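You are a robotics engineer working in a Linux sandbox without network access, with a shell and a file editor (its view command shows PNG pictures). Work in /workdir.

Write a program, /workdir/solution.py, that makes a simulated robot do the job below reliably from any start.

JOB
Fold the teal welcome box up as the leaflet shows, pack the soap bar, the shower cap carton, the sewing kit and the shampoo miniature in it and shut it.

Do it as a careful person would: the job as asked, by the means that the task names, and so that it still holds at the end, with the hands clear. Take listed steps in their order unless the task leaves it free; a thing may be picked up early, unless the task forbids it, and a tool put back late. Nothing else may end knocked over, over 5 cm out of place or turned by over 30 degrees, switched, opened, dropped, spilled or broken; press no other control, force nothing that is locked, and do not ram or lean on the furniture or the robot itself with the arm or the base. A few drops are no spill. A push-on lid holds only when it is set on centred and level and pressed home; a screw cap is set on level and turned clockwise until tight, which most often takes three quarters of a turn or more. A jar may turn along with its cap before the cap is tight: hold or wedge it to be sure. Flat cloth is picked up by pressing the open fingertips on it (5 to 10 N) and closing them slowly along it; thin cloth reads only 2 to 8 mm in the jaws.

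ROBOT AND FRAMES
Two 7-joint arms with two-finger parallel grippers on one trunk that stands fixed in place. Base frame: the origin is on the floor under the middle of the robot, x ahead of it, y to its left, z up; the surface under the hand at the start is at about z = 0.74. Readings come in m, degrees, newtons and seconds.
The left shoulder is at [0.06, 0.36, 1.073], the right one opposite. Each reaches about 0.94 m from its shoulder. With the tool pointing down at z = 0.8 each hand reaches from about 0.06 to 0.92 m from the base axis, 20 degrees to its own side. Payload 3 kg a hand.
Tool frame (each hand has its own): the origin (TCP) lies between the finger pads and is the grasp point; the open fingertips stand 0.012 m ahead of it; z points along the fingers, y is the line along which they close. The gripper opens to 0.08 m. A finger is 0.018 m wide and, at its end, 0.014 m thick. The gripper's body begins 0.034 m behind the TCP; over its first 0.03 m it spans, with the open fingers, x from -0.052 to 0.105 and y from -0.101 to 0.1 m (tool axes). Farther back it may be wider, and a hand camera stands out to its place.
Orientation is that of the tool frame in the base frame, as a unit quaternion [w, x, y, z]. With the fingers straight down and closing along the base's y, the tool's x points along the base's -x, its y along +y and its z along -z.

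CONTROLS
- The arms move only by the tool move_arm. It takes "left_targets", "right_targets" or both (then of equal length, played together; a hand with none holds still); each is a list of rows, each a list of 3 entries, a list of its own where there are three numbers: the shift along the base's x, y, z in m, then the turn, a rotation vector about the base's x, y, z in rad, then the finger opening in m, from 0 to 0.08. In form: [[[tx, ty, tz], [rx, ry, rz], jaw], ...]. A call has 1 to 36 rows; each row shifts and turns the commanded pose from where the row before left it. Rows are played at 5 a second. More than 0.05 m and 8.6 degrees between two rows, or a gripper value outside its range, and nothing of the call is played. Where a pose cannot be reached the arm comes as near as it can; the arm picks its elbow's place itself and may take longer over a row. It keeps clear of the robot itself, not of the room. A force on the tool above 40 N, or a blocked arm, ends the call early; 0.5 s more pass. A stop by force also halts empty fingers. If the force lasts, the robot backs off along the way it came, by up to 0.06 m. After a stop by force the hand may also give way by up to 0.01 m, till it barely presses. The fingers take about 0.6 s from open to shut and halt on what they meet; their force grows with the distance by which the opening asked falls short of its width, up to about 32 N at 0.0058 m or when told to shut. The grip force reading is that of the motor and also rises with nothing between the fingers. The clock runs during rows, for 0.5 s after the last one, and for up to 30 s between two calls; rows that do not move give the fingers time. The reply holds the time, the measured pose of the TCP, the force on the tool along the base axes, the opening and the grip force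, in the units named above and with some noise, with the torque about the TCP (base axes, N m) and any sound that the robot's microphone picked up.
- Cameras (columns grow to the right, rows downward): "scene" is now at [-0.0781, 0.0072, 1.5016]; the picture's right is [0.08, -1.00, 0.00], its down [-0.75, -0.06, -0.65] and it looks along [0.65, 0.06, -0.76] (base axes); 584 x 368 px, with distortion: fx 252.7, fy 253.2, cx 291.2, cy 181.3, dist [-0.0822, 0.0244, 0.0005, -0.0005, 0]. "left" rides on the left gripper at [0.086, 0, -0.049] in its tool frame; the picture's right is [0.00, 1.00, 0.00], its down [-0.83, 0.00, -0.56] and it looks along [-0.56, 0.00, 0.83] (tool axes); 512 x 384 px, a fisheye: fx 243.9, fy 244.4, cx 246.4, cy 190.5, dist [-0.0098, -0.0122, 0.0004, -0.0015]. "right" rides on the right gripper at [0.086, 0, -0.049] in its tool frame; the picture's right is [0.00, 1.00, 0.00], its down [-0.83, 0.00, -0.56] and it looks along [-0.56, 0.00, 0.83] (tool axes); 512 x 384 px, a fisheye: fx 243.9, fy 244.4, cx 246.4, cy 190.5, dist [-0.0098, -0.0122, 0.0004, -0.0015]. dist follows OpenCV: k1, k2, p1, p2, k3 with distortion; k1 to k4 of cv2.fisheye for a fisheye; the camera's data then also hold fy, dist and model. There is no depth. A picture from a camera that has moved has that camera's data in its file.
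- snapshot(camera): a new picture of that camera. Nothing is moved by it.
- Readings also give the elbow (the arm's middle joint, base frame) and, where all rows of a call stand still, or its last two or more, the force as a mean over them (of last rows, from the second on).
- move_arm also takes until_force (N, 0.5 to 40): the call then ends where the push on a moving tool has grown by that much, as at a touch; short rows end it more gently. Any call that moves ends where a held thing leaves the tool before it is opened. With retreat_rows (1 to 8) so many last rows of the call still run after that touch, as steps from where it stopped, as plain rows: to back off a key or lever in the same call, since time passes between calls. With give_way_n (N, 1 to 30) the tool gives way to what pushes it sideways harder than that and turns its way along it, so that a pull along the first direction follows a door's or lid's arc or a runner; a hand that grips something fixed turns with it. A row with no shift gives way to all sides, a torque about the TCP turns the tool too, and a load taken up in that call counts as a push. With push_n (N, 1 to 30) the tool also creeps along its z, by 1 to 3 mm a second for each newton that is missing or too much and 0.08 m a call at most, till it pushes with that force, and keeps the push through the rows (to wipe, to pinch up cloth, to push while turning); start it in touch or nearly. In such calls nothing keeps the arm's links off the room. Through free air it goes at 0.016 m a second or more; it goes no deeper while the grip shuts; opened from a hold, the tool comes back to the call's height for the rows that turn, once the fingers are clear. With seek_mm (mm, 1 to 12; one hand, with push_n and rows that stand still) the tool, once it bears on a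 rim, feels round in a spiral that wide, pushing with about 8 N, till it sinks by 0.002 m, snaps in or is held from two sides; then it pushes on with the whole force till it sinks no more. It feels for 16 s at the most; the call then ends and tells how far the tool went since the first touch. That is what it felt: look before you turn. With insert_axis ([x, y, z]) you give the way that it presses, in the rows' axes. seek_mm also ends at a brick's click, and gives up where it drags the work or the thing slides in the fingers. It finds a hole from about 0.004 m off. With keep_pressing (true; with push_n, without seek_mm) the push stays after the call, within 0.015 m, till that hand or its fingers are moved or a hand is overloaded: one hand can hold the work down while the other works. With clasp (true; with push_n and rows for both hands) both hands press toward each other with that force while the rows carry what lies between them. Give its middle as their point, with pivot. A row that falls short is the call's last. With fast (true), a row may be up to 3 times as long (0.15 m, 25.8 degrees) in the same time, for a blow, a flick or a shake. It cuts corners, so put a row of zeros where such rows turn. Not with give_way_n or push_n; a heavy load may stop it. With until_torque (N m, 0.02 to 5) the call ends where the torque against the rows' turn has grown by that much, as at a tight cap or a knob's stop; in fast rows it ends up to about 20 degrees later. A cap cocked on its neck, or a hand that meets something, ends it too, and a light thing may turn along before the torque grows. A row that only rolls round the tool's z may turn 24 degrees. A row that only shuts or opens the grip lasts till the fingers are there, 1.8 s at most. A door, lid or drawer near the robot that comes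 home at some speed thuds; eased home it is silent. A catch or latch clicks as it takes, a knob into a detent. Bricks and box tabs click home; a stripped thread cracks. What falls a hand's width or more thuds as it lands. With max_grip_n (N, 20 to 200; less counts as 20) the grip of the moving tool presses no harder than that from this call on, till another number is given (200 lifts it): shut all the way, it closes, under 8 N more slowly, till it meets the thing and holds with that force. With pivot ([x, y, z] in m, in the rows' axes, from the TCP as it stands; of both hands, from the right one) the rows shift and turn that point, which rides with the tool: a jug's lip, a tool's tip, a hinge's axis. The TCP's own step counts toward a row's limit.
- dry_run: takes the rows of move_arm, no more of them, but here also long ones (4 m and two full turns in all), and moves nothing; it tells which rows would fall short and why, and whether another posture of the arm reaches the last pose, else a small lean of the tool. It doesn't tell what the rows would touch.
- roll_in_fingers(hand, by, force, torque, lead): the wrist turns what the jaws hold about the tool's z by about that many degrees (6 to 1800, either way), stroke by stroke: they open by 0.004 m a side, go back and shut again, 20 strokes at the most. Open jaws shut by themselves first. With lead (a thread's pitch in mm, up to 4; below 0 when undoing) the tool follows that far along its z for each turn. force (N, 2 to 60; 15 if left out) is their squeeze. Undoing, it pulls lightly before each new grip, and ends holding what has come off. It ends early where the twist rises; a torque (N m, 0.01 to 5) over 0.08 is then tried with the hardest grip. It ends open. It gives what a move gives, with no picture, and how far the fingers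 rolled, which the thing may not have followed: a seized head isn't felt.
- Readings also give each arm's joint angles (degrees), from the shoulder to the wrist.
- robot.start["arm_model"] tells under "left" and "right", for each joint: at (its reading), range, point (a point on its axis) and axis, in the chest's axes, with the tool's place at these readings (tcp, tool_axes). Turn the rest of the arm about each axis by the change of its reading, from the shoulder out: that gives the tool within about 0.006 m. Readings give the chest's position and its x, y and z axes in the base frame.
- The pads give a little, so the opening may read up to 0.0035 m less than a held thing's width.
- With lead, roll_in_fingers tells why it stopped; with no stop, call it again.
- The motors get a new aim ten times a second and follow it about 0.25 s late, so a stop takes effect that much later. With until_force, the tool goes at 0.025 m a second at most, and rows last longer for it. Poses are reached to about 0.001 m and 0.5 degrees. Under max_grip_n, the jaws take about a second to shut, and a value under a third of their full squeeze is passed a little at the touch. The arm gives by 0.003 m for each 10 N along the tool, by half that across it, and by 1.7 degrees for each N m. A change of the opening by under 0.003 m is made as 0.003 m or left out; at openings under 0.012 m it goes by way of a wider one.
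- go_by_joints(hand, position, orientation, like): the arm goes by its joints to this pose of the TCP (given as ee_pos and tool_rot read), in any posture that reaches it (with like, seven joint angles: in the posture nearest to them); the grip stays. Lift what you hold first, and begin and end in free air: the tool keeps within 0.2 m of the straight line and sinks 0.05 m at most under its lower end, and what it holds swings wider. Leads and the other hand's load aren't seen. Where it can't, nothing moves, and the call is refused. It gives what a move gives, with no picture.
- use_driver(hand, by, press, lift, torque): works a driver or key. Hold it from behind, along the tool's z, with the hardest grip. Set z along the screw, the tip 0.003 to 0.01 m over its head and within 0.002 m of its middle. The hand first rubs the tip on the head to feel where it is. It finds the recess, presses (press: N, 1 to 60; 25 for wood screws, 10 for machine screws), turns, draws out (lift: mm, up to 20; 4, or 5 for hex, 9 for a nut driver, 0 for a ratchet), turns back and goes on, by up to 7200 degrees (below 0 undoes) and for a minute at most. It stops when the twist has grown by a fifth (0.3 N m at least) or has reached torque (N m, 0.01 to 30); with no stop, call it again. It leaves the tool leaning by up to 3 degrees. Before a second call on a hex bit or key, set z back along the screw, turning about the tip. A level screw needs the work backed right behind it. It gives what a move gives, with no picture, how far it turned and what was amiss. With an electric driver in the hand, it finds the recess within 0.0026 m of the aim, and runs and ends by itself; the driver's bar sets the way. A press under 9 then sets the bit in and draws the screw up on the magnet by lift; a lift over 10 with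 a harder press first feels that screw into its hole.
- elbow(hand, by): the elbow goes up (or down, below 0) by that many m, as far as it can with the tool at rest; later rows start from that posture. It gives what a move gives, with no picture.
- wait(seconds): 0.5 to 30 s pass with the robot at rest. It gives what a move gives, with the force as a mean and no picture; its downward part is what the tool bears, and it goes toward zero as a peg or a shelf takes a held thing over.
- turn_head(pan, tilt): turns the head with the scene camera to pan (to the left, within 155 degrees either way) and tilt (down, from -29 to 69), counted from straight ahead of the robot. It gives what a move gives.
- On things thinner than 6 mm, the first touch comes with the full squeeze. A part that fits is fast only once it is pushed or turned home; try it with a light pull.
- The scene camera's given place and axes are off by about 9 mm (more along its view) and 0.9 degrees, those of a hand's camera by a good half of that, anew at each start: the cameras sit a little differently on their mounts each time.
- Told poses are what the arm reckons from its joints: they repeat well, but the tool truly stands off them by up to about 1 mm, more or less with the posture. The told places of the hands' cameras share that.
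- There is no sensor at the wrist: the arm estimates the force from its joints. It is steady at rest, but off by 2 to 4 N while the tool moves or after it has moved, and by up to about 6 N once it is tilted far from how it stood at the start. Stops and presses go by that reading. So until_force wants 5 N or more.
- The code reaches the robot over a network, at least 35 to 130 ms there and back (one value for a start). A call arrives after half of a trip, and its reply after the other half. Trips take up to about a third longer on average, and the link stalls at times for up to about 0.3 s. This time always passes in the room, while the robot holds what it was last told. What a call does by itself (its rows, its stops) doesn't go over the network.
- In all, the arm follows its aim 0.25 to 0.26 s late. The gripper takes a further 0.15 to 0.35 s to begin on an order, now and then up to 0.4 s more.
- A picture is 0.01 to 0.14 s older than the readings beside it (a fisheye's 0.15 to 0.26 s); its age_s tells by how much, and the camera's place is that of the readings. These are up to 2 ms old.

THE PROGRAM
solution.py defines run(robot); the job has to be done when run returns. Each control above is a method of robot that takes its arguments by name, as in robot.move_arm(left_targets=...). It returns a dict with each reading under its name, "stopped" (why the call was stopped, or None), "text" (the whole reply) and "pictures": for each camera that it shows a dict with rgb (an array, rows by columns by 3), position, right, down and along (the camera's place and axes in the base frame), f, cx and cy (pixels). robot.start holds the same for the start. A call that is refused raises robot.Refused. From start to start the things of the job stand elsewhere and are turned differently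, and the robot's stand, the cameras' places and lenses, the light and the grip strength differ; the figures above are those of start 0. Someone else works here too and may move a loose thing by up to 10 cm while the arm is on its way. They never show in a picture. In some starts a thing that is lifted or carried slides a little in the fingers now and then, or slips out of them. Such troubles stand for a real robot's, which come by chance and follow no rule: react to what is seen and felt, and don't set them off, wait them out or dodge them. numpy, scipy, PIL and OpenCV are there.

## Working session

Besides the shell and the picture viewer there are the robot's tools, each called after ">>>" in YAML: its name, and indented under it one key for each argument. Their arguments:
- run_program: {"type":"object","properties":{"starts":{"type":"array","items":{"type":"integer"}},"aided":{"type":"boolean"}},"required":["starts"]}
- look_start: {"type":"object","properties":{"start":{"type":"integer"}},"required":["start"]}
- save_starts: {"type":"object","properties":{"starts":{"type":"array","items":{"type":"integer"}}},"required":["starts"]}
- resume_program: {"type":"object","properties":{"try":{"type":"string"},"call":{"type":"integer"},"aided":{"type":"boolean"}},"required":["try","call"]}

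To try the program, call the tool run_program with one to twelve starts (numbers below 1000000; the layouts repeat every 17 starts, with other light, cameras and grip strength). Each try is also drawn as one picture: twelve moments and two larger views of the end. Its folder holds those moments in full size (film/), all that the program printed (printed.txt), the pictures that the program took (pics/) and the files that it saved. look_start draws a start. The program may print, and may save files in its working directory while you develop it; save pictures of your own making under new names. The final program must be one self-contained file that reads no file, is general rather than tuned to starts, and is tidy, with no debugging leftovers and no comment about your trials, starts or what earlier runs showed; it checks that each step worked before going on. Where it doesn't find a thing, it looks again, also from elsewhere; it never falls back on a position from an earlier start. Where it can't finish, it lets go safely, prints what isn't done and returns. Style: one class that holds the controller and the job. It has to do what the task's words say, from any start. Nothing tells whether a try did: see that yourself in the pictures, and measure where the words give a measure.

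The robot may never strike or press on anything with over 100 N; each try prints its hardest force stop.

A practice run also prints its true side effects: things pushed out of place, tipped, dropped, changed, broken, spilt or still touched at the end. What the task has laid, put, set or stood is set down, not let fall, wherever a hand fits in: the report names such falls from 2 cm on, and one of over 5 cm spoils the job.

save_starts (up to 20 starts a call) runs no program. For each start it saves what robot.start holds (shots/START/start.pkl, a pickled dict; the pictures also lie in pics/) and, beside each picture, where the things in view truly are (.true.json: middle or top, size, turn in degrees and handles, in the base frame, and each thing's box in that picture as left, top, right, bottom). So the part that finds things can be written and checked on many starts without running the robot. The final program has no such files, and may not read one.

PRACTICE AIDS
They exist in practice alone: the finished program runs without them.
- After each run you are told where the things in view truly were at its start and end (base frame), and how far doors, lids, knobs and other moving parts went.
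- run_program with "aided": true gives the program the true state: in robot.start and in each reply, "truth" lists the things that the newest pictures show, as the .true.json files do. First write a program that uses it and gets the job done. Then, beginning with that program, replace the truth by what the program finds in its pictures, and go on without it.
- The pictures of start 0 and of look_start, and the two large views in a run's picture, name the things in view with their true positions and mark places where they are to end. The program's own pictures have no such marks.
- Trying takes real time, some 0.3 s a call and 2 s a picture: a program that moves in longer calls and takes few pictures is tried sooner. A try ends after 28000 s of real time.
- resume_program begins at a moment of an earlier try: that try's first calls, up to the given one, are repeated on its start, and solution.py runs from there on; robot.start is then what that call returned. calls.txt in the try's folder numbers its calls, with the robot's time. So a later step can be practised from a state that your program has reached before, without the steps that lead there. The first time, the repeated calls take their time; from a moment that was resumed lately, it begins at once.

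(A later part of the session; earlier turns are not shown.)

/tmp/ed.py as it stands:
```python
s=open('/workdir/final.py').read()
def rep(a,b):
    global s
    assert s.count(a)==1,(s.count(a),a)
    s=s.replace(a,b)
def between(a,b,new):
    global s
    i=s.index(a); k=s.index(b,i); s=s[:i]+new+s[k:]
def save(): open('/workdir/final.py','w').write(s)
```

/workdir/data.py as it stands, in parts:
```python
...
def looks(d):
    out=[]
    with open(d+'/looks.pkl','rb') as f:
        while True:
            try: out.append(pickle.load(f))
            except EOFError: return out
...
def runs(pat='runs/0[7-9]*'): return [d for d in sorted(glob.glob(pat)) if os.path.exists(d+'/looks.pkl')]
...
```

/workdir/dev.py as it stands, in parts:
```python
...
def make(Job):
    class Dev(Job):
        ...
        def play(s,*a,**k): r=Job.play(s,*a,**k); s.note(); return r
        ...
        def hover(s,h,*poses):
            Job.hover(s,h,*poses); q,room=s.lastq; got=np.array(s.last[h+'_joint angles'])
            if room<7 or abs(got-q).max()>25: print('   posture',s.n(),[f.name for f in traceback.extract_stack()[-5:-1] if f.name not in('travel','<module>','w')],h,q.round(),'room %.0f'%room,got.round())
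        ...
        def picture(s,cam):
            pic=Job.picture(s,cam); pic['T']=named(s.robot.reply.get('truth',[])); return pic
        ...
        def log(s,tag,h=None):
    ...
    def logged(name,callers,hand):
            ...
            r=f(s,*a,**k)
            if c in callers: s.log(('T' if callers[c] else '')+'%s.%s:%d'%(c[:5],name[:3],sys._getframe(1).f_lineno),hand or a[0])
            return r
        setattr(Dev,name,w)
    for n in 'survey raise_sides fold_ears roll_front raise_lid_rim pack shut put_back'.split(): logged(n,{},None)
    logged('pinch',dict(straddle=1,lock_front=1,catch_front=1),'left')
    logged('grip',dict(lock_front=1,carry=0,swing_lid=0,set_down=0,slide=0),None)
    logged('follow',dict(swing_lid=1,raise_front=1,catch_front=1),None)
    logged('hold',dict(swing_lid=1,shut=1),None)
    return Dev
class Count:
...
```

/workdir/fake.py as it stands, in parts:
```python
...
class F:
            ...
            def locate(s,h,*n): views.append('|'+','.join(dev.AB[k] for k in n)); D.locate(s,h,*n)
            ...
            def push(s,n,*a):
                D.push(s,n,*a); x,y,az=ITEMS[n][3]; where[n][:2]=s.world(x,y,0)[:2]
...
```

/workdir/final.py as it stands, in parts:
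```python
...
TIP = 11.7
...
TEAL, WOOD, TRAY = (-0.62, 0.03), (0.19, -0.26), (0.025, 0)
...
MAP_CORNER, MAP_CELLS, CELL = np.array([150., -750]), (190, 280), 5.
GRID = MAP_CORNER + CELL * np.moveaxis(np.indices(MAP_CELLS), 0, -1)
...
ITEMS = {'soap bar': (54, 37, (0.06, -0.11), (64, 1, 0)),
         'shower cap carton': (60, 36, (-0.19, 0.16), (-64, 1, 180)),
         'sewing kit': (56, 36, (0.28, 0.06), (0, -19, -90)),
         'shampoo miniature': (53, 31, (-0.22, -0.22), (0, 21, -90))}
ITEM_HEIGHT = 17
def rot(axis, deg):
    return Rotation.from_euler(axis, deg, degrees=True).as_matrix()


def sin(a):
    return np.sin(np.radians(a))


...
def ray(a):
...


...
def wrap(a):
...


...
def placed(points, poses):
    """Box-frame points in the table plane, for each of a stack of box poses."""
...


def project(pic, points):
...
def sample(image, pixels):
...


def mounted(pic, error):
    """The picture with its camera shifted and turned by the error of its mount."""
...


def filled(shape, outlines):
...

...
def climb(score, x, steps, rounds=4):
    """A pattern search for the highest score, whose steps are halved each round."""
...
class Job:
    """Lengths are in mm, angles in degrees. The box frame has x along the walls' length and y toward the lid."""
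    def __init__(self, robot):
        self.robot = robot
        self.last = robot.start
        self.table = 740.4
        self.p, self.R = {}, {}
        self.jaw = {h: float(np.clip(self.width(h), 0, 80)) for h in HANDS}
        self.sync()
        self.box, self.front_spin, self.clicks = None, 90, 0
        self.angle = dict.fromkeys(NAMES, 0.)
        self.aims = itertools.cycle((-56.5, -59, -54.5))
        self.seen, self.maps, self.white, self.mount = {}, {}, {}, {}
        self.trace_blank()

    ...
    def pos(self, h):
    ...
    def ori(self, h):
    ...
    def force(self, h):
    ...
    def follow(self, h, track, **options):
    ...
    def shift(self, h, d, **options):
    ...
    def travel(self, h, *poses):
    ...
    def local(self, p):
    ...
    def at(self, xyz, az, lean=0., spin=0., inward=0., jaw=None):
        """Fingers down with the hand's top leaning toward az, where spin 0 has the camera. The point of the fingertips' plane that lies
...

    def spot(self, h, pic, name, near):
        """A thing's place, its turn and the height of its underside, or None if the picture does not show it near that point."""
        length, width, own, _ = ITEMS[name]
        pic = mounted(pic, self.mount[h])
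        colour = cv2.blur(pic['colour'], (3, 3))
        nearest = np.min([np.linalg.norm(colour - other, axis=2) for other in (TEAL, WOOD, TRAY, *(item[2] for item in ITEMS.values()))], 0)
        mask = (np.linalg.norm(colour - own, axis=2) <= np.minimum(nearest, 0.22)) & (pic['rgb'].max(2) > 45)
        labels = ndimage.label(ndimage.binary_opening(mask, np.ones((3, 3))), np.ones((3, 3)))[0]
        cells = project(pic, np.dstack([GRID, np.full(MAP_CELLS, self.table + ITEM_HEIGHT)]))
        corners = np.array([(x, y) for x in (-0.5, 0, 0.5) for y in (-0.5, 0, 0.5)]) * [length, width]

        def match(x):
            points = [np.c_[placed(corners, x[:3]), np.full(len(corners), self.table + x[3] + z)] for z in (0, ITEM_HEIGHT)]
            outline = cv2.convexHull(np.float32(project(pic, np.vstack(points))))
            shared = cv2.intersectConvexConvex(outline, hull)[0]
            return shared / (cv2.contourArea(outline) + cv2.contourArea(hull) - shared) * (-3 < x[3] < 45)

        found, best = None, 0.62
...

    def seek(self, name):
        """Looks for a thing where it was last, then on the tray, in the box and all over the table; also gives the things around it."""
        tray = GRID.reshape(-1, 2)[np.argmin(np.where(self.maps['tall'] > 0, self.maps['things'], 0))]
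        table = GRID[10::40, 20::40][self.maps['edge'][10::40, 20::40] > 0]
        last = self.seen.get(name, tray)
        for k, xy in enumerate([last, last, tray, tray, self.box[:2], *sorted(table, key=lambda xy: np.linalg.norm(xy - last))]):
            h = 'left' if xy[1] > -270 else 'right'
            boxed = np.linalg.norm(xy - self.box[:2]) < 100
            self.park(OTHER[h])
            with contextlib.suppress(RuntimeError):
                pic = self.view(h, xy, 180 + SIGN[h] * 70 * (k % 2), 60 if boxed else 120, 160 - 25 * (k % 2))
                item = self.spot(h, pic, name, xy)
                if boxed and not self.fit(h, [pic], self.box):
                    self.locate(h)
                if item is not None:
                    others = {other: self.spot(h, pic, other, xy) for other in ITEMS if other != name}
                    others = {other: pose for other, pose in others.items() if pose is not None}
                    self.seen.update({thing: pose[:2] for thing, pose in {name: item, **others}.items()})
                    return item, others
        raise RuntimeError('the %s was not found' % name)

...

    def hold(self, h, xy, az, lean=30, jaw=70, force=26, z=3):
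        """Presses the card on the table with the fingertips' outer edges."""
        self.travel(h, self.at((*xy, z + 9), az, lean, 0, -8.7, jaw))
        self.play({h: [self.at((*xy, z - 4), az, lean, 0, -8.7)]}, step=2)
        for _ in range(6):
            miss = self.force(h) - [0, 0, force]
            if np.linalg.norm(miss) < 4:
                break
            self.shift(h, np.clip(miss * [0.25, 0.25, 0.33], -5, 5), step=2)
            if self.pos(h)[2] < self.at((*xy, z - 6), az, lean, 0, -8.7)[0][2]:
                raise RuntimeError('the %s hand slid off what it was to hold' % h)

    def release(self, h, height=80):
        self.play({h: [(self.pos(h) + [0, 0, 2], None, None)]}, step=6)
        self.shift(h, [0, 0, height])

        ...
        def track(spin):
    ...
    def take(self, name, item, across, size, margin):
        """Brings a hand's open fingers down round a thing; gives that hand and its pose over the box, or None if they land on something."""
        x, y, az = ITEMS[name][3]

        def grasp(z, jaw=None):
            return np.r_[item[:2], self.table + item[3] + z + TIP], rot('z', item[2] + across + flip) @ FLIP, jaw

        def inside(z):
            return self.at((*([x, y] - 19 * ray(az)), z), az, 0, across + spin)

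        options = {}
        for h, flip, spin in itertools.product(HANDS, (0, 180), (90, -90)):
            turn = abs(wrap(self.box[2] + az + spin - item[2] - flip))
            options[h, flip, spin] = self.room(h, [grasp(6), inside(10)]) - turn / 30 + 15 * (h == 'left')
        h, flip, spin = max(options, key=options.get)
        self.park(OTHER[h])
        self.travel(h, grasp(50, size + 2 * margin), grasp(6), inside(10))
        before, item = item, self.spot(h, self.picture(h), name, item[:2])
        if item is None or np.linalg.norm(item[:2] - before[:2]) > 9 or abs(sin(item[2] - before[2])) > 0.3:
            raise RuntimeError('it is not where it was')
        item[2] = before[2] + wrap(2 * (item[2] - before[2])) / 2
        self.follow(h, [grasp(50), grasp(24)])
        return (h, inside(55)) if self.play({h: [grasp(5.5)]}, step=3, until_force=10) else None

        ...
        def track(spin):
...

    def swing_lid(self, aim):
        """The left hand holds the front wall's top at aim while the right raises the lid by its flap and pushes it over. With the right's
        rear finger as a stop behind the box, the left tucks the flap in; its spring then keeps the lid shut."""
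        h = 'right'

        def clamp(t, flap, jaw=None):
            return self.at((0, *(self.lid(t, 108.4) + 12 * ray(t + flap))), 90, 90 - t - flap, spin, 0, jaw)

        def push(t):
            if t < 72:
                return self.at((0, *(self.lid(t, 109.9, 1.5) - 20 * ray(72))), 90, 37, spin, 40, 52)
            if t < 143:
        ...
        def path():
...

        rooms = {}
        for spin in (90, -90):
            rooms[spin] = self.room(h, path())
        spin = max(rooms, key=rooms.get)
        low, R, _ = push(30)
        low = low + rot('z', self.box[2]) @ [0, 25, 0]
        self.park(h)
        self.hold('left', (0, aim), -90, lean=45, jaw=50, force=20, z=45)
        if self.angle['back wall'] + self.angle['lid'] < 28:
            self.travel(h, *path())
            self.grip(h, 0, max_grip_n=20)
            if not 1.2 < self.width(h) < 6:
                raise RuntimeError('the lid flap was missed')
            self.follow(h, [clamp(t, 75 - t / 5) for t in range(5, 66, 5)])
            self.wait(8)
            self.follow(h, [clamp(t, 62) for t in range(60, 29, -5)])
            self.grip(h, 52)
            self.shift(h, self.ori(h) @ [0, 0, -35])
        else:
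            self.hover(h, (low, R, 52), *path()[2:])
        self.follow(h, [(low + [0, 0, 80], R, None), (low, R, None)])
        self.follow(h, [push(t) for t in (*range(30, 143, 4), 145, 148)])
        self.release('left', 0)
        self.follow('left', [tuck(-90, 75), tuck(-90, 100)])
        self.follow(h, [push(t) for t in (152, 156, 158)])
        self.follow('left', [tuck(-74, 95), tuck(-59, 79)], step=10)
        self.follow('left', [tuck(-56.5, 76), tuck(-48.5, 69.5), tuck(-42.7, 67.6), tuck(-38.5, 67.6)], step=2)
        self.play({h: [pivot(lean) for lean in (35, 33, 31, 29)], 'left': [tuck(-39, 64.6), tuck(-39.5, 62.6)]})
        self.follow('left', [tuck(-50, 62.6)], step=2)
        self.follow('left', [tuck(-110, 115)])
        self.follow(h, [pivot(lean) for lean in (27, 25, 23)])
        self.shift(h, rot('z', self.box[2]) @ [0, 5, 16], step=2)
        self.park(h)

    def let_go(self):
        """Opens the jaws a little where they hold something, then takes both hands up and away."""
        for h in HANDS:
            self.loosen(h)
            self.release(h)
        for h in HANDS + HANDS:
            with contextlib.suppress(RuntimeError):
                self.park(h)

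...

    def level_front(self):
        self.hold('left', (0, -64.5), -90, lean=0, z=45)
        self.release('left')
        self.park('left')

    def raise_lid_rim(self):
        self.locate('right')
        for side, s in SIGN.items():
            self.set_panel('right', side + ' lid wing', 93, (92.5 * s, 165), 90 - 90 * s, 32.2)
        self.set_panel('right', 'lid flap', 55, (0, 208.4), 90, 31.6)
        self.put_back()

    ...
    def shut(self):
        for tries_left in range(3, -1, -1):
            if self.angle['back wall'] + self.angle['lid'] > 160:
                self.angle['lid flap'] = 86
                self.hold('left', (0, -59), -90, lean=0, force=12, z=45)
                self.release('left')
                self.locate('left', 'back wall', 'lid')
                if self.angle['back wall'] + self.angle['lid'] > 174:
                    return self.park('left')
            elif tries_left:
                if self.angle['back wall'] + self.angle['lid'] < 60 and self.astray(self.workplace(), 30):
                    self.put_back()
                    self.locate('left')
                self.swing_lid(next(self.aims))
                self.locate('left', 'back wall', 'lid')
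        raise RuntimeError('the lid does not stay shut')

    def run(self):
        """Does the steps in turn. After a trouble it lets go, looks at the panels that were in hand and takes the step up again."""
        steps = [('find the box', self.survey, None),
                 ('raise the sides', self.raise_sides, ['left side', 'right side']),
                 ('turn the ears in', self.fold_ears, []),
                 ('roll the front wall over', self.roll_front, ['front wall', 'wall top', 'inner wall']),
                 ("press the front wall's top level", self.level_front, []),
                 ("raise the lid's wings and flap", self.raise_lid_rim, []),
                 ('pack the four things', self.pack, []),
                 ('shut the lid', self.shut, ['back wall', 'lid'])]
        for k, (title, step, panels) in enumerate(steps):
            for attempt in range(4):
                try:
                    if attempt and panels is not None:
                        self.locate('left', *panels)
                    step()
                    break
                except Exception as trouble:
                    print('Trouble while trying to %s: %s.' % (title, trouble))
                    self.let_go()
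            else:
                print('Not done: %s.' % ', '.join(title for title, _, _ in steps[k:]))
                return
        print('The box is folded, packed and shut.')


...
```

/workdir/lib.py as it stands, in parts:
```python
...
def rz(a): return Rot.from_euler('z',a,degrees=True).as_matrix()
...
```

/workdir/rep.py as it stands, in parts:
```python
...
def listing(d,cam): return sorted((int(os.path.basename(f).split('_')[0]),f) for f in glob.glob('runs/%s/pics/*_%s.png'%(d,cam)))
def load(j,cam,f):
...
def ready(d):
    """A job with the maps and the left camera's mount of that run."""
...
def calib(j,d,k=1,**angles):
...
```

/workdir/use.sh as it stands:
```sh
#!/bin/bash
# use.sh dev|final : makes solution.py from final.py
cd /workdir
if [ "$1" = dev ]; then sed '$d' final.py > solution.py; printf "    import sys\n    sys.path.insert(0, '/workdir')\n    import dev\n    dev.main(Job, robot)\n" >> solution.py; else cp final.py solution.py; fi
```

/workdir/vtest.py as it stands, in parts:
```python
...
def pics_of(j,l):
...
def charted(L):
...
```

```bash
cd /workdir && cat > /tmp/evalitems.py <<'EOF'
import sys; sys.path.insert(0,'/workdir')
from vtest import *
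import collections
acc=collections.defaultdict(list); t0=time.time(); n=0
for d in data.runs(sys.argv[1]):
    L=data.looks(d); I=[l for l in L if l['kind']=='item']
    if not I: continue
    j=charted(L)
    for l in I[:40]:
        if len(sys.argv)>2 and not l['name'].startswith(sys.argv[2]): continue
        j.mount=dict(l['mount']); pic=pics_of(j,l)[0]; t=pic['T'].get(l['name']); x=j.spot(l['h'],pic,l['name'],l['near']); n+=1
        if t is None:
            if x is not None: print('no truth',d,l['n'],l['name'],x)
            continue
        c=np.array(t['centre'])*1000
        if x is None:
            if np.linalg.norm(c[:2]-l['near'])<150: print('NONE',d,l['n'],l['name'],c,l['near'])
            continue
        e=np.r_[rot('z',-t['yaw'])[:2,:2]@(x[:2]-c[:2]),wrap(2*(x[2]-t['yaw']))/2,x[3]-(c[2]-8.5-j.table)]
        acc[l['name']].append(e)
        if abs(e[:2]).max()>4 or abs(e[2])>7 or abs(e[3])>5: print('off',d,l['n'],l['name'],e,t.get('tilt'))
for k,v in acc.items(): print(k,len(v),np.median(v,0),np.std(v,0))
print(n,'looks',(time.time()-t0)/n)
EOF
time python /tmp/evalitems.py 'runs/08[24]*'
```

```text
off runs/082_start52 #697 shampoo miniature [-5.9 -0.9 -3.   0.4] 0
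off runs/082_start52 #702 shampoo miniature [-10.5  -0.1  -1.    0.4] 0
off runs/082_start52 #718 shampoo miniature [-5.8 -0.3  1.   1.4] 0
off runs/082_start52 #728 shampoo miniature [-5.6  0.4  0.   1.4] 0
off runs/082_start55 #700 shampoo miniature [-8.6 -0.2  1.5  0.4] 0
off runs/082_start55 #721 shampoo miniature [-6.1  0.6  1.   1.4] 0
off runs/082_start55 #731 shampoo miniature [-5.9 -0.5  2.   1.4] 0
off runs/082_start57 #918 shampoo miniature [-8.   0.3 -2.5  0.4] 0
off runs/082_start57 #939 shampoo miniature [-5.  -0.3  0.5  1.4] 0
off runs/082_start57 #949 shampoo miniature [-6.2 -0.4  1.5  1.4] 0
off runs/082_start61 #716 shampoo miniature [-6.1  1.3  5.   0.4] 0
off runs/082_start61 #721 shampoo miniature [-10.4  -0.1   0.    0.4] 0
off runs/082_start61 #737 shampoo miniature [-6.6  0.7  0.   1.4] 0
off runs/082_start61 #747 shampoo miniature [-5.8 -0.   1.   0.4] 0
off runs/084_start85 #892 shampoo miniature [-4.3 -0.4 -5.   0.4] 0
off runs/084_start85 #897 shampoo miniature [-8.  -1.2  0.   0.4] 0
off runs/084_start85 #913 shampoo miniature [-4.9  1.2  0.5  1.4] 0
off runs/084_start85 #927 shampoo miniature [-4.5  1.8  0.5  1.4] 0
off runs/084_start86 #740 shampoo miniature [-6.5  0.1 -5.5  0.4] 0
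off runs/084_start86 #745 shampoo miniature [-12.3   0.3  -1.    0.4] 0
off runs/084_start86 #761 shampoo miniature [-5.8 -0.1  0.5  1.4] 0
off runs/084_start86 #771 shampoo miniature [-4.6  0.9  1.   0.4] 0
off runs/084_start87 #795 shampoo miniature [-7.8  0.9 -1.   0.4] 0
off runs/084_start87 #800 shampoo miniature [-8.8 -0.4 -0.5  0.4] 0
off runs/084_start87 #816 shampoo miniature [-5.4 -0.3  0.5  1.4] 0
off runs/084_start87 #830 shampoo miniature [-6.6 -0.7  0.   1.4] 0
off runs/084_start88 #782 shampoo miniature [-4.3 -0.2 -4.   0.4] 0
off runs/084_start88 #787 shampoo miniature [-10.2  -1.6   0.    0.4] 0
off runs/084_start88 #803 shampoo miniature [-4.5  1.8 -0.5  1.4] 0
off runs/084_start88 #813 shampoo miniature [-5.4  2.1  0.   1.4] 0
off runs/084_start89 #661 soap bar [ 0.3 -4.   1.   0.4] 0
off runs/084_start89 #732 shampoo miniature [-9.2 -1.9  0.   0.4] 0
off runs/084_start89 #753 shampoo miniature [-6.1 -0.2  0.   1.4] 0
off runs/084_start89 #763 shampoo miniature [-7.5 -1.1  0.   0.4] 0
off runs/084_start90 #759 shampoo miniature [-10.8  -0.3  -1.    0.4] 0
off runs/084_start90 #775 shampoo miniature [-4.6  1.3 -0.5  1.4] 0
NONE runs/084_start91 #706 soap bar [609.  33. 752.] [540.  60.]
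off runs/084_start91 #811 shampoo miniature [-8.1 -0.7 -3.5  0.4] 0
off runs/084_start91 #816 shampoo miniature [-9.3 -0.8  0.   0.4] 0
off runs/084_start91 #832 shampoo miniature [-5.7 -1.   0.   1.4] 0
off runs/084_start91 #846 shampoo miniature [-6.1 -1.4  0.   1.4] 0
off runs/084_start92 #823 shampoo miniature [-4.6  0.4 -0.5  1.4] 0
off runs/084_start92 #837 shampoo miniature [-5.6  0.6 -1.5  0.4] 0
off runs/084_start93 #669 sewing kit [-12.3 -55.6   2.    0.4] 0
off runs/084_start93 #711 shampoo miniature [-8.3  2.9 -2.   0.4] 0
off runs/084_start93 #732 shampoo miniature [-5.8  1.   0.5  1.4] 0
off runs/084_start93 #746 shampoo miniature [-6.4  0.3  0.5  1.4] 0
off runs/084_start94 #767 shampoo miniature [-8.9 -2.6  0.5  0.4] 0
off runs/084_start94 #783 shampoo miniature [-4.5  0.2 -0.5  1.4] 0
off runs/084_start95 #684 sewing kit [ -4.5 -57.3   1.5   0.4] 0
off runs/084_start95 #729 shampoo miniature [-6.7  1.4  2.   0.4] 0
off runs/084_start95 #734 shampoo miniature [-8.5  1.4  0.   0.4] 0
off runs/084_start95 #750 shampoo miniature [-6.9  0.7  0.   1.4] 0
off runs/084_start95 #760 shampoo miniature [-6.7  0.3  0.5  1.4] 0
off runs/084_start96 #762 shampoo miniature [-10.4  -0.3  -1.    0.4] 0
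off runs/084_start96 #783 shampoo miniature [-7.  -0.9 -0.5  1.4] 0
off runs/084_start96 #797 shampoo miniature [-6.5 -0.6  0.   1.4] 0
soap bar 64 [0.  0.1 0.5 0.4] [1.3 1.5 1.2 0.4]
shower cap carton 66 [0.  0.3 0.  0.4] [1.1 0.8 0.6 0.5]
sewing kit 69 [-0.1 -0.   0.   0.4] [1.8 9.5 0.9 0.5]
shampoo miniature 64 [-6.   0.   0.   0.4] [2.4 1.1 1.6 0.5]
264 looks 0.09831530939448964
real	0m26.476s
user	0m25.432s
sys	0m1.128s
```

```bash
cd /workdir && cat runs/085_start100/printed.txt | sort | uniq -c; ls runs/085_start100/pics | grep left | tr '\n' ' ' | cut -c1-1500
```

```text
      1 Not done: pack the four things, shut the lid.
      1 The left lid wing: the edge slipped off the pad.
      1 The left side: the edge slipped off the pad.
      1 The lid flap: the edge slipped off the pad.
      1 The right lid wing: the edge slipped off the pad.
      1 The right side: the edge slipped off the pad.
      3 The right side: the right hand was stopped.
     28 The soap bar: it is not where it was.
      4 Trouble while trying to pack the four things: the soap bar is not in the box.
000_left.json 000_left.png 1000_left.json 1000_left.png 1003_left.json 1003_left.png 1006_left.json 1006_left.png 1011_left.json 1011_left.png 1016_left.json 1016_left.png 1021_left.json 1021_left.png 1025_left.json 1025_left.png 1030_left.json 1030_left.png 1034_left.json 1034_left.png 1039_left.json 1039_left.png 1043_left.json 1043_left.png 1048_left.json 1048_left.png 1052_left.json 1052_left.png 1057_left.json 1057_left.png 1061_left.json 1061_left.png 1066_left.json 1066_left.png 1070_left.json 1070_left.png 1081_left.json 1081_left.png 1084_left.json 1084_left.png 1087_left.json 1087_left.png 1092_left.json 1092_left.png 1097_left.json 1097_left.png 1102_left.json 1102_left.png 1106_left.json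 1106_left.png 1111_left.json 1111_left.png 1115_left.json 1115_left.png 1120_left.json 1120_left.png 1124_left.json 1124_left.png 1129_left.json 1129_left.png 1133_left.json 1133_left.png 1138_left.json 1138_left.png 1142_left.json 1142_left.png 1147_left.json 1147_left.png 1151_left.json 1151_left.png 1162_left.json 1162_left.png 1165_left.json 1165_left.png 1168_left.json 1168_left.png 1173_left.json 1173_left.png 1177_left.json 1177_left.png 1183_left.json 1183_left.png 1187_left.json 1187_left.png 1192_left.json 1192_left.png 1196_left.json 1196_left.png 1201_left.json 1201_left.png 1205_left.json 1205_left.png 1210_left.json 1210_left.png 1214_left.json 1214_left.png 1219_left.json 1219_left.png 1223_left.json 1223_left.png 1228_left.json 1228_left.png 1232_left.json 1232_lef
```

```bash
cd /workdir && cat > /tmp/s100.py <<'EOF'
import sys; sys.path.insert(0,'/workdir')
from rep import *
d='085_start100'; j=ready(d); L=listing(d,'left')
if len(sys.argv)>1: print([n for n,f in L][:45])
print(calib(j,d),j.mount,j.white)
for n,f in L:
    pic=load(j,'left',f)
    if 690<n<900:
        x=j.spot('left',pic,'soap bar',pic['origin'][:2]+[40,0]); print(n,pic['origin'],x,j.white['left'][0].round(3).tolist())
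EOF
python /tmp/s100.py 1
```

```text
[0, 181, 184, 188, 208, 211, 238, 241, 266, 269, 284, 288, 310, 313, 381, 384, 425, 428, 469, 472, 503, 506, 925, 930, 934, 940, 944, 949, 953, 958, 962, 967, 971, 976, 980, 985, 989, 1000, 1003, 1006, 1011, 1016, 1021, 1025, 1030]
True {'left': array([-1.7,  0. , 11.8, -0.3,  0.1,  0.1])} {'scene': (array([-0., -0.], dtype=float32), np.int64(8619)), 'left': (array([-0., -0.], dtype=float32), np.int64(63440))}
```

```bash
cd /workdir && cat > /tmp/s100.py <<'EOF'
import sys; sys.path.insert(0,'/workdir')
from rep import *
d='085_start100'; j=ready(d); L=listing(d,'left')
print(calib(j,d),j.mount)
for n,f in L:
    if n>1030: break
    pic=load(j,'left',f)
    if 900<n:
        x=j.spot('left',pic,'soap bar',pic['origin'][:2]+[40,0]); print(n,pic['origin'],x,[round(float(v),3) for v in j.white['left'][0]])
EOF
python /tmp/s100.py; grep -A8 -i "soap" shots/15/pics/*scene*.true.json | tr -d ' \n' | cut -c1-400; python tile.py /tmp/a.png 2 1.3 - runs/085_start100/pics/925_left.png runs/085_start100/pics/930_left.png
```

```text
True {'left': array([-1.7,  0. , 11.8, -0.3,  0.1,  0.1])}
925 [360.4 239.5 950.4] [446.5 300.7 152.    3.5] [-0.004, -0.039]
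930 [370.8 340.1 854.9] [428.6 315.  132.   20.8] [-0.004, -0.039]
934 [326.4 300.4 950.4] [447.  300.  153.    3.5] [-0.004, -0.039]
940 [371.2 339.7 854.7] [429.9 313.6 134.5  19.6] [-0.004, -0.039]
944 [326.6 299.8 949.6] [446.  300.  152.    3.5] [-0.004, -0.039]
949 [371.  340.  855.6] [429.8 314.1 133.5  18.9] [-0.004, -0.039]
953 [326.3 299.5 950.3] [446.7 299.9 152.5   3.5] [-0.004, -0.039]
958 [371.1 339.2 855. ] [430.4 313.9 133.   18.5] [-0.004, -0.039]
962 [327.2 300.1 950.3] [446.  300.1 152.5   3.5] [-0.004, -0.039]
967 [371.1 339.2 855.4] [430.  313.6 133.5  18.9] [-0.004, -0.039]
971 [326.4 299.3 950.3] [447.  299.7 153.    3.5] [-0.004, -0.039]
976 [371.3 338.4 855.5] [430.6 313.3 133.5  18.5] [-0.004, -0.039]
980 [327.2 299.6 950. ] [446.5 300.  152.5   3.5] [-0.004, -0.039]
985 [370.8 339.1 855.2] [429.8 313.5 135.5  20. ] [-0.004, -0.039]
989 [326.4 299.8 949.9] [446.5 300.  152.5   3.5] [-0.004, -0.039]
1000 [504.1 -88.6 950. ] None [-0.004, -0.039]
1003 [ 665.7 -210.6  950.7] None [-0.004, -0.039]
1006 [325.9 300.  950.1] [446.2 299.9 152.5   3.5] [-0.004, -0.039]
1011 [370.9 339.3 855.4] [430.1 313.3 133.5  18.5] [-0.004, -0.039]
1016 [327.  299.5 949.6] [446.7 300.  152.5   3.5] [-0.004, -0.039]
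1021 [370.6 339.2 855.4] [430.  313.4 134.   18.9] [-0.004, -0.039]
1025 [327.2 299.7 949.8] [447.2 299.7 153.    3.5] [-0.004, -0.039]
1030 [371.1 339.  855.2] [430.  313.7 134.   18.9] [-0.004, -0.039]
{"time_s":0.0,"things":[{"name":"tealwelcomebox","centre":[0.485,-0.092,0.741],"size":[0.193,0.118,0.003],"yaw":-88.0,"tilt":0,"foot_top_z":[0.74,0.743],"box":[321,175,378,207]},{"name":"soapbar","centre":[0.447,0.3,0.752],"size":[0.054,0.037,0.017],"yaw":-28.0,"tilt":0,"foot_top_z":[0.744,0.761],"box":[230,177,248,193]},{"name":"tealwelcomeboxinside","top":[0.486,-0.091,0.743],"size":[0.166,0.081
```

View /tmp/a.png

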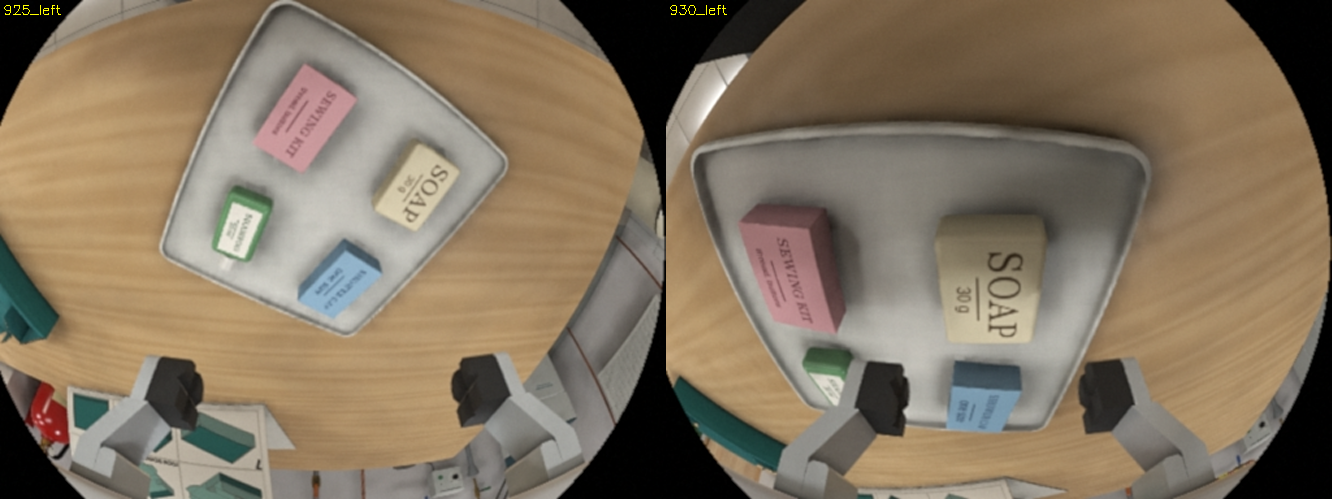

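```bash
cd /workdir && cp final.py sol_v4.py && python - <<'EOF'
exec(open('/tmp/ed.py').read())
between("    def spot(self, h, pic, name, near):","    def seek(self, name):",'''    def patches(self, pic, name):
        """The hulls of the patches that have a thing's colour and stand out from their surroundings, for warmer and colder light."""
        own, colours = ITEMS[name][2], (TEAL, WOOD, TRAY, *(item[2] for item in ITEMS.values()))
        for warmth in (0, 1, 2, -1):
            colour = cv2.blur(pic['colour'], (3, 3)) - warmth * np.float32([0.012, -0.03])
            nearest = np.min([np.linalg.norm(colour - other, axis=2) for other in colours], 0)
            mask = (np.linalg.norm(colour - own, axis=2) <= np.minimum(nearest, 0.22)) & (pic['rgb'].max(2) > 45)
            labels = ndimage.label(ndimage.binary_opening(mask, np.ones((3, 3))), np.ones((3, 3)))[0]
            for k in 1 + np.flatnonzero(np.bincount(labels.ravel())[1:] > 60):
                hull = cv2.convexHull(np.float32(np.argwhere(labels == k)[:, ::-1]))
                blob = filled(mask.shape, [hull])
                rim = cv2.dilate(blob, None, iterations=4) > cv2.dilate(blob, None, iterations=2)
                if rim.any() and np.percentile(np.linalg.norm(colour[rim] - np.median(colour[labels == k], 0), axis=1), 30) > 0.07:
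                    yield hull

    def spot(self, h, pic, name, near):
        """A thing's place, its turn and the height of its underside, or None if the picture does not show it near that point."""
        length, width = ITEMS[name][:2]
        pic = mounted(pic, self.mount[h])
        cells = project(pic, np.dstack([GRID, np.full(MAP_CELLS, self.table + ITEM_HEIGHT)]))
        corners = np.array([(x, y) for x in (-0.5, 0.5) for y in (-0.5, 0.5)] + [(0, -0.5), (0, 0.5), (-0.5, 0), (0.5, 0)]) * [length, width]

        def match(x):
            points = [np.c_[placed(corners, x[:3]), np.full(len(corners), self.table + x[3] + z)] for z in (0, ITEM_HEIGHT)]
            outline = cv2.convexHull(np.float32(project(pic, np.vstack(points))))
            shared = cv2.intersectConvexConvex(outline, hull)[0]
            return shared / (cv2.contourArea(outline) + cv2.contourArea(hull) - shared) * (-3 < x[3] < 45)

        found, best = None, 0.62
        for hull in self.patches(pic, name):
            inside = sample(filled(pic['teal'].shape, [hull]), cells) > 0
            if not (0.5 < inside.sum() * CELL ** 2 / (length * width) < 4 and np.linalg.norm(GRID[inside].mean(0) - near) < 200
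                    and self.maps['edge'][inside].min() > -25 and self.maps['tall'][inside].mean() > 0):
                continue
            x = max((np.r_[GRID[inside].mean(0), yaw, 3.5] for yaw in range(0, 180, 15)), key=match)
            sight = pic['origin'] - [*x[:2], self.table + 12]
            steps = np.r_[np.diag([4, 4, 8, 0])[:3], [np.r_[6 * sight[:2] / sight[2], 0, 6]]]
            x, share = climb(match, x, steps, 5)
            if x[3] < 12:
                x, share = climb(match, x + steps[3] * (3.5 - x[3]) / 6, steps[:3] / 2)
            else:
                share -= 0.04
            if share > best:
                found, best = x, share
        return found

''')
rep("corners = np.array([(x, y) for x in (-0.5, 0.5) for y in (-0.5, 0.5)] + [(0, -0.5), (0, 0.5), (-0.5, 0), (0.5, 0)]) * [length, width]","corners = np.array([(x, y) for x in (-0.5, 0, 0.5) for y in (-0.5, 0, 0.5)]) * [length, width]")
save()
EOF
./use.sh dev; python /tmp/s100.py | head -8; sed -i "s/if abs(e\[:2\]).max()>4 or/if abs(e[:2]+[6*('sham' in l['name']),0]).max()>4+2*('sham' in l['name']) or/" /tmp/evalitems.py; python /tmp/evalitems.py 'runs/08[0-4]*'
```

```text
True {'left': array([-1.7,  0. , 11.8, -0.3,  0.1,  0.1])}
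925 [360.4 239.5 950.4] [446.5 300.7 152.    3.5] [-0.004, -0.039]
930 [370.8 340.1 854.9] [449.2 298.8 152.5   3.5] [-0.004, -0.039]
934 [326.4 300.4 950.4] [447.  300.  153.    3.5] [-0.004, -0.039]
940 [371.2 339.7 854.7] [448.8 299.3 152.5   3.5] [-0.004, -0.039]
944 [326.6 299.8 949.6] [446.  300.  152.    3.5] [-0.004, -0.039]
949 [371.  340.  855.6] [448.9 299.4 153.    3.5] [-0.004, -0.039]
953 [326.3 299.5 950.3] [446.7 299.9 152.5   3.5] [-0.004, -0.039]
off runs/080_start38 #741 shampoo miniature [-10.7 -52.    6.    0.4] 0
off runs/080_start46 #748 soap bar [19.8 24.4 -2.   0.4] 0
NONE runs/083_start64 #683 soap bar [664.  80. 752.] [615.  85.]
NONE runs/083_start64 #788 shampoo miniature [539.  68. 752.] [543.9  70.8]
off runs/083_start67 #614 soap bar [-20.1  29.5   0.    0.4] 0
off runs/083_start70 #717 shampoo miniature [-6.2  1.5  8.   0.4] 0
off runs/084_start86 #745 shampoo miniature [-12.3   0.3  -1.    0.4] 0
off runs/084_start93 #669 sewing kit [-12.3 -55.5   2.    0.4] 0
off runs/084_start95 #684 sewing kit [ -4.5 -57.3   1.5   0.4] 0
soap bar 220 [-0.4  0.1  0.   0.4] [2.3 2.8 1.  0.3]
shower cap carton 134 [0.2 0.1 0.  0.4] [1.2 0.8 0.7 0.5]
sewing kit 137 [-0.1  0.1  0.   0.4] [1.4 6.8 0.9 0.5]
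shampoo miniature 140 [-6.   0.1  0.2  0.4] [2.4 4.5 1.7 0.8]
633 looks 0.34234265316907453
```

```bash
cd /workdir && grep -A3 "^#614 " runs/083_start67/log.txt | cut -c1-160; grep -B2 -A2 -E "^#(683|788) " runs/083_start64/log.txt | cut -c1-160; grep -A3 "^#669 " runs/084_start93/log.txt | cut -c1-160; python - <<'EOF'
import sys; sys.path.insert(0,'/workdir')
from vtest import *
ims=[]
for d,ns in (('runs/083_start64',('#683','#788')),('runs/083_start67',('#614',)),('runs/084_start93',('#669',))):
    for l in data.looks(d):
        if l['kind']=='item' and l['n'] in ns: ims.append(cv2.imdecode(l['pics'][0]['rgb'],1)[:,:,::-1])
cv2.imwrite('/tmp/a.png',np.vstack([np.hstack(ims[:2]),np.hstack(ims[2:4])]))
EOF
```

```text
#614 L26 soap ba  0.96 [512.  56. 101.   4.] local [ -67. -203.] err [-20.1  29.5] 0 z0 tilt 0
#621 L27 soap ba  0.95 [535.  80. 100.   4.] local [ -97. -218.] err [-0.9  2. ] -1 z0 tilt 0
The soap bar: it is not where it was.
#625 L28 soap ba  0.97 [538.  81. 100.   4.] local [-100. -219.] err [ 0.2 -0.9] -0 z0 tilt 0
#678 L26 r 2 ok 589 13/1 512,-159,-160 [-2.2  0.4  0.5] FLAP=54/54 6 5 4 2 8 6 
== pack the four things #680
#683 L27 soap ba NONE  truth [664.  80. 752.]
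#686 L28 soap ba  0.88 [665.  79.  50.   4.] local [-224. -173.] err [0.4 1.1] -2 z0 tilt 0
#691 L29 soap ba  0.98 [662.  77.  52.   4.] local [-221. -173.] err [ 3.5 -0.1] 0 z0 tilt 0
--
#785 L44 sewing   0.96 [ 506. -143.   20.    4.] local [  1. -19.] err [ 1.4 -0. ] 0 z1 tilt 0
#785 L45 l 1 ok 231 5/0 513,-161,-161 [-0.8 -0.9  0.1]   
#788 L46 shampoo NONE  truth [539.  68. 752.]
#791 L47 shampoo  0.77 [542.  69.  55.   4.] local [-103. -207.] err [-2.3  2.1] 2 z0 tilt 0
#796 L48 shampoo  0.91 [539.  69.  54.   4.] local [-101. -208.] err [-1.  -0.2] 1 z0 tilt 0
#669 L37 sewing   [648. 258.  32.   4.] local [-253. -388.] err [-12.3 -55.6] 2 z0 tilt 0
#672 carry.gri:951 L [-252.9 -388.4    9.3] F[0 2 0] w0.0 g0 | 
The sewing kit: it was missed or lost, or the hand was stopped.
#677 L38 sewing   [667. 198.  29.   4.] local [-251. -325.] err [-0.6  1.3] -1 z0 tilt 0
```

View /tmp/a.png

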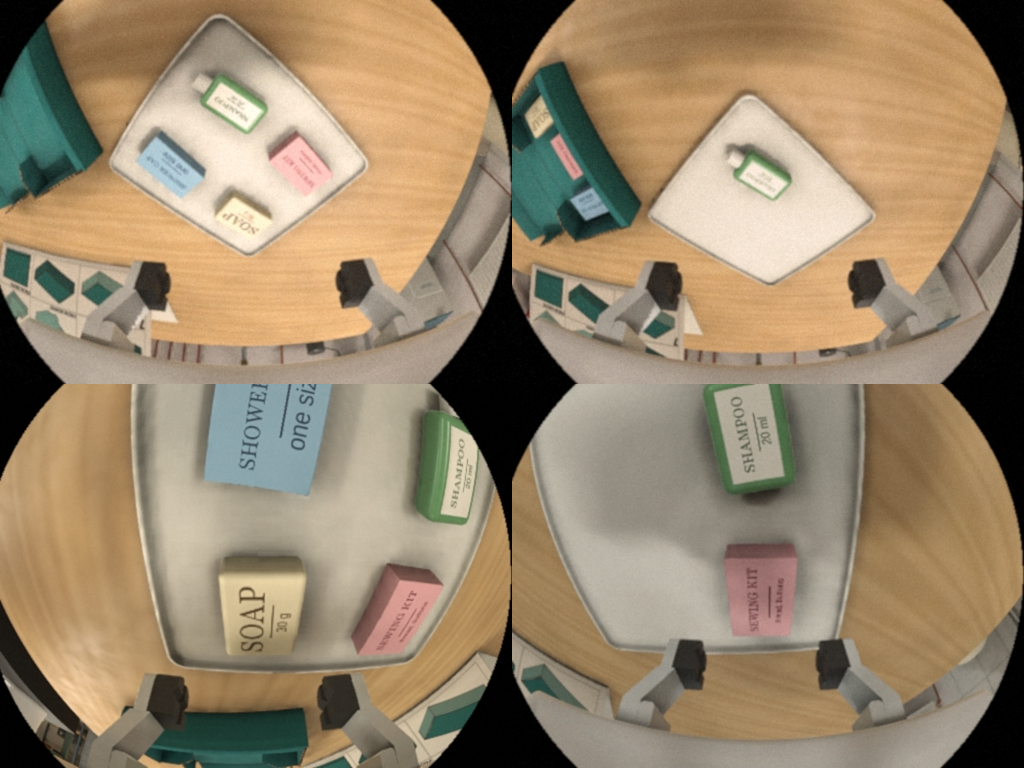

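```bash
cd /workdir && python - <<'EOF'
exec(open('/tmp/ed.py').read())
rep("""        before, item = item, self.spot(h, self.picture(h), name, item[:2])
        if item is None or np.linalg.norm(item[:2] - before[:2]) > 9 or abs(sin(item[2] - before[2])) > 0.3:
            raise RuntimeError('it is not where it was')
        item[2] = before[2] + wrap(2 * (item[2] - before[2])) / 2
""","""        close = self.spot(h, self.picture(h), name, item[:2])
        if close is not None and np.linalg.norm(close[:2] - item[:2]) < 9 and abs(sin(close[2] - item[2])) < 0.3:
            item = np.r_[close[:2], item[2] + wrap(2 * (close[2] - item[2])) / 2, close[3]]
        elif np.linalg.norm(item[:2] - self.doubted) > 5:
            self.doubted = item[:2]
            raise RuntimeError('it is not where it was')
""")
rep("""        self.box, self.front_spin, self.clicks = None, 90, 0
""","""        self.box, self.front_spin, self.clicks, self.doubted = None, 90, 0, np.inf
""")
rep("itertools.cycle((-56.5, -59, -54.5))","itertools.cycle((-57.3, -59.5, -55))")
between("    def hold(self, h, xy, az,","    def release(self",'''    def hold(self, h, xy, az, lean=30, jaw=70, force=26, z=3, push=0):
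        """Presses the card on the table with the fingertips' outer edges at xy, and pushes it away from az."""
        def pose(height):
            return self.at((*xy, z + height), az, lean, 0, -8.7, jaw)

        self.travel(h, pose(9))
        self.play({h: [pose(-4)]}, step=2)
        for _ in range(6):
            miss = self.force(h) - np.r_[push * ray(self.box[2] + az), force]
            if np.linalg.norm(miss) < 4:
                break
            self.shift(h, np.clip(miss * [0.25, 0.25, 0.33], -5, 5), step=2)
            if self.pos(h)[2] < pose(-6)[0][2]:
                raise RuntimeError('the %s hand slid off what it was to hold' % h)

''')
rep('''    def swing_lid(self, aim):
        """The left hand holds the front wall's top at aim while the right raises the lid by its flap and pushes it over. With the right's
        rear finger as a stop behind the box, the left tucks the flap in; its spring then keeps the lid shut."""
''','''    def follow_held(self, track):
        """The right hand follows the track bit by bit, and goes back if the left loses the box, before that tips over."""
        for k in range(0, len(track), 2):
            self.follow('right', track[k:k + 2])
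            if self.force('left')[2] < 7:
                self.follow('right', track[max(k - 3, 0):k + 2][::-1])
                raise RuntimeError('the box slipped from under the left hand')

    def swing_lid(self, aim):
        """The right hand raises the lid by its flap, then pushes it over; the left holds the front wall, first by its outer corner, then
        on its top at aim. With the right's rear finger as a stop behind the box, the left tucks the flap in, whose spring keeps it shut."""
''')
rep("""        self.hold('left', (0, aim), -90, lean=45, jaw=50, force=20, z=45)
        if self.angle['back wall'] + self.angle['lid'] < 28:
            self.travel(h, *path())
""","""        if self.angle['back wall'] + self.angle['lid'] < 28:
            self.hold('left', (0, -66), -90, lean=32, jaw=50, force=24, z=41, push=5)
            self.travel(h, *path())
""")
rep("""            self.follow(h, [clamp(t, 75 - t / 5) for t in range(5, 66, 5)])
""","""            self.follow_held([clamp(t, 75 - t / 5) for t in range(5, 66, 5)])
""")
rep("""            self.shift(h, self.ori(h) @ [0, 0, -35])
        else:
            self.hover(h, (low, R, 52), *path()[2:])
        self.follow(h, [(low + [0, 0, 80], R, None), (low, R, None)])
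        self.follow(h, [push(t) for t in (*range(30, 143, 4), 145, 148)])
""","""            self.shift(h, self.ori(h) @ [0, 0, -35])
            self.follow(h, [(low + [0, 0, 80], R, None)])
            self.release('left')
        else:
            self.hover(h, (low, R, 52), *path()[2:])
        self.hold('left', (0, aim), -90, lean=45, jaw=50, force=22, z=45, push=2)
        self.follow(h, [(low + [0, 0, 80], R, None), (low, R, None)])
        self.follow_held([push(t) for t in (*range(30, 143, 4), 145, 148)])
""")
between("    def level_front(self):","    def raise_lid_rim(self):","")
rep("""                 ("press the front wall's top level", self.level_front, []),
""","")
rep("""    def let_go(self):""",'''    def press_lid(self):
        """Presses the lid's edge down; where the fingertips get down to the front wall's top, they press that level as well."""
        self.angle['lid flap'] = 86
        self.travel('left', self.at((0, -59, 66), -90, 0, 0, -8.7, 70))
        self.shift('left', [0, 0, -24], step=2, until_force=15)
        flush = self.pos('left')[2] < self.table + TIP + 48.5
        if flush:
            self.hold('left', (0, -60), -90, lean=0, z=45)
        self.release('left')
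        return flush

    def let_go(self):''')
rep("""                self.angle['lid flap'] = 86
                self.hold('left', (0, -59), -90, lean=0, force=12, z=45)
                self.release('left')
                self.locate('left', 'back wall', 'lid')
                if self.angle['back wall'] + self.angle['lid'] > 174:
""","""                flush = self.press_lid()
                self.locate('left', 'back wall', 'lid')
                if flush and self.angle['back wall'] + self.angle['lid'] > 176:
""")
save()
d=open('/workdir/dev.py').read()
d=d.replace("""    logged('hold',dict(swing_lid=1,shut=1),None)
""","""    logged('hold',dict(swing_lid=1,shut=1,press_lid=1),None)
    logged('shift',dict(press_lid=1),None)
    f0=Job.follow
    def fol(s,*a,**k):
        f0(s,*a,**k); s.tr.append((s.local(s.pos('left')+s.ori('left')@[0,0,11.7]),rz(s.box[2]).T@s.force('left')))
    def held(s,track):
        s.tr=[]; keep=Dev.follow; Dev.follow=fol
        try: Job.follow_held(s,track)
        finally:
            Dev.follow=keep; print('   held Fy',' '.join('%.0f'%f[1] for p,f in s.tr),'| Fz',' '.join('%.0f'%f[2] for p,f in s.tr),'| y',' '.join('%.1f'%(p[1]-s.tr[0][0][1]) for p,f in s.tr)); s.log('Theld')
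    Dev.follow_held=held
""")
open('/workdir/dev.py','w').write(d)
EOF
./use.sh dev; cat exp.py; python fake.py 12 2>&1 | tail -8 | cut -c1-300; tail -30 log.txt | cut -c1-170
```

```text
j.run()
12 The box is folded, packed and shut.
end #810 0.0 real 7
| . . . |LS . . |LS . . |LS r180/0/0 . |RS r-180/0/0 . |RS r-180/0/0 . | l-180/0/0 . . |lbe,rbe . . |lfe,rfe . . |WT . . |FW,WT . . | r0/0/60 r-155/-44/120 |lw r180/-22/0 r-180/22/0 |lw r180/-22/0 r-180/22/0 |rw . . |rw . . |FLAP . . |FLAP . . . . . . . . . . . . . . | l-180/0/0 . |BW,LID l-180/0/0 
#557 set_d.gri:988 L [45.   1.   7.5] F[ 0  0 25] w42.0 g10 | 
#588 carry.gri:968 L [-193.3 -249.9    9. ] F[ 0  0 25] w34.0 g10 | 
#596 set_d.gri:988 L [-45.    1.    7.5] F[ 0  0 25] w42.0 g10 | 
#627 carry.gri:968 L [-162.2 -371.9    9. ] F[ 0  0 25] w34.0 g10 | 
#635 set_d.gri:988 L [ 0.  -0.   7.5] F[ 0  0 25] w42.0 g10 | 
#666 carry.gri:968 L [-118.8 -290.9    9. ] F[ 0  0 25] w34.0 g10 | 
#674 set_d.gri:988 L [-0.  40.   7.5] F[ 0  0 25] w42.0 g10 | 
== shut #706
#718 Tswing.hol:1052 L [ -0.  -51.1  43.6] F[ 0  0 25] w50.0 g10 | 
#724 swing.gri:1054 R [  0.  211.5  13.1] F[ 0  0 25] w2.7 g10 | 
   held Fy 0 0 0 0 0 0 0 | Fz 25 25 25 25 25 25 25 | y 0.0 0.0 0.0 0.0 0.0 0.0 0.0
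#731 Theld L [ -0.  -51.1  43.6] F[ 0  0 25] w50.0 g10 R [ -0.  121.1 142.8] F[ 0  0 25] w2.7 g10 | 
#733 Tswing.fol:1059 R [  0.  191.   81.7] F[ 0  0 25] w2.7 g10 | 
#734 swing.gri:1060 R [  0.  191.   81.7] F[ 0  0 25] w52.0 g10 | 
#736 Tswing.fol:1062 R [  0.  244.2 106. ] F[ 0  0 25] w52.0 g10 | 
#744 Tswing.hol:1066 L [  0.  -51.1  47.2] F[ 0  0 25] w50.0 g10 | 
#745 Tswing.fol:1067 R [  0.  244.2  26. ] F[ 0  0 25] w52.0 g10 | 
   held Fy 0 0 0 0 0 0 0 0 0 0 0 0 0 0 0 0 | Fz 25 25 25 25 25 25 25 25 25 25 25 25 25 25 25 25 | y 0.0 0.0 0.0 0.0 0.0 0.0 0.0 0.0 0.0 0.0 0.0 0.0 0.0 0.0 0.0 0.0
#761 Theld L [  0.  -51.1  47.2] F[ 0  0 25] w50.0 g10 R [ 0.  45.  50.3] F[ 0  0 25] w52.0 g10 | 
#764 Tswing.fol:1070 L [ -0.  -96.2  93.8] F[ 0  0 25] w50.0 g10 | 
#765 Tswing.fol:1071 R [ 0.  41.5 43.9] F[ 0  0 25] w52.0 g10 | 
#766 Tswing.fol:1072 L [ -0.  -65.2  72.8] F[ 0  0 25] w50.0 g10 | 
#767 Tswing.fol:1073 L [ -0.  -44.7  61.4] F[ 0  0 25] w50.0 g10 | 
#769 Tswing.fol:1075 L [ -0.  -56.2  56.4] F[ 0  0 25] w50.0 g10 | 
#770 Tswing.fol:1076 L [  -0.  -116.2  108.8] F[ 0  0 25] w50.0 g10 | 
#771 Tswing.fol:1077 R [ 0.  37.7 37.2] F[ 0  0 25] w52.0 g10 | 
#791 Tpress.shi:1085 L [ -0.  -50.3  42. ] F[ 0  0 25] w70.0 g10 | 
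#797 Tpress.hol:1088 L [  0.  -51.3  41. ] F[ 0  0 25] w70.0 g10 | 
The box is folded, packed and shut.
end #810 0.0 real 7
```

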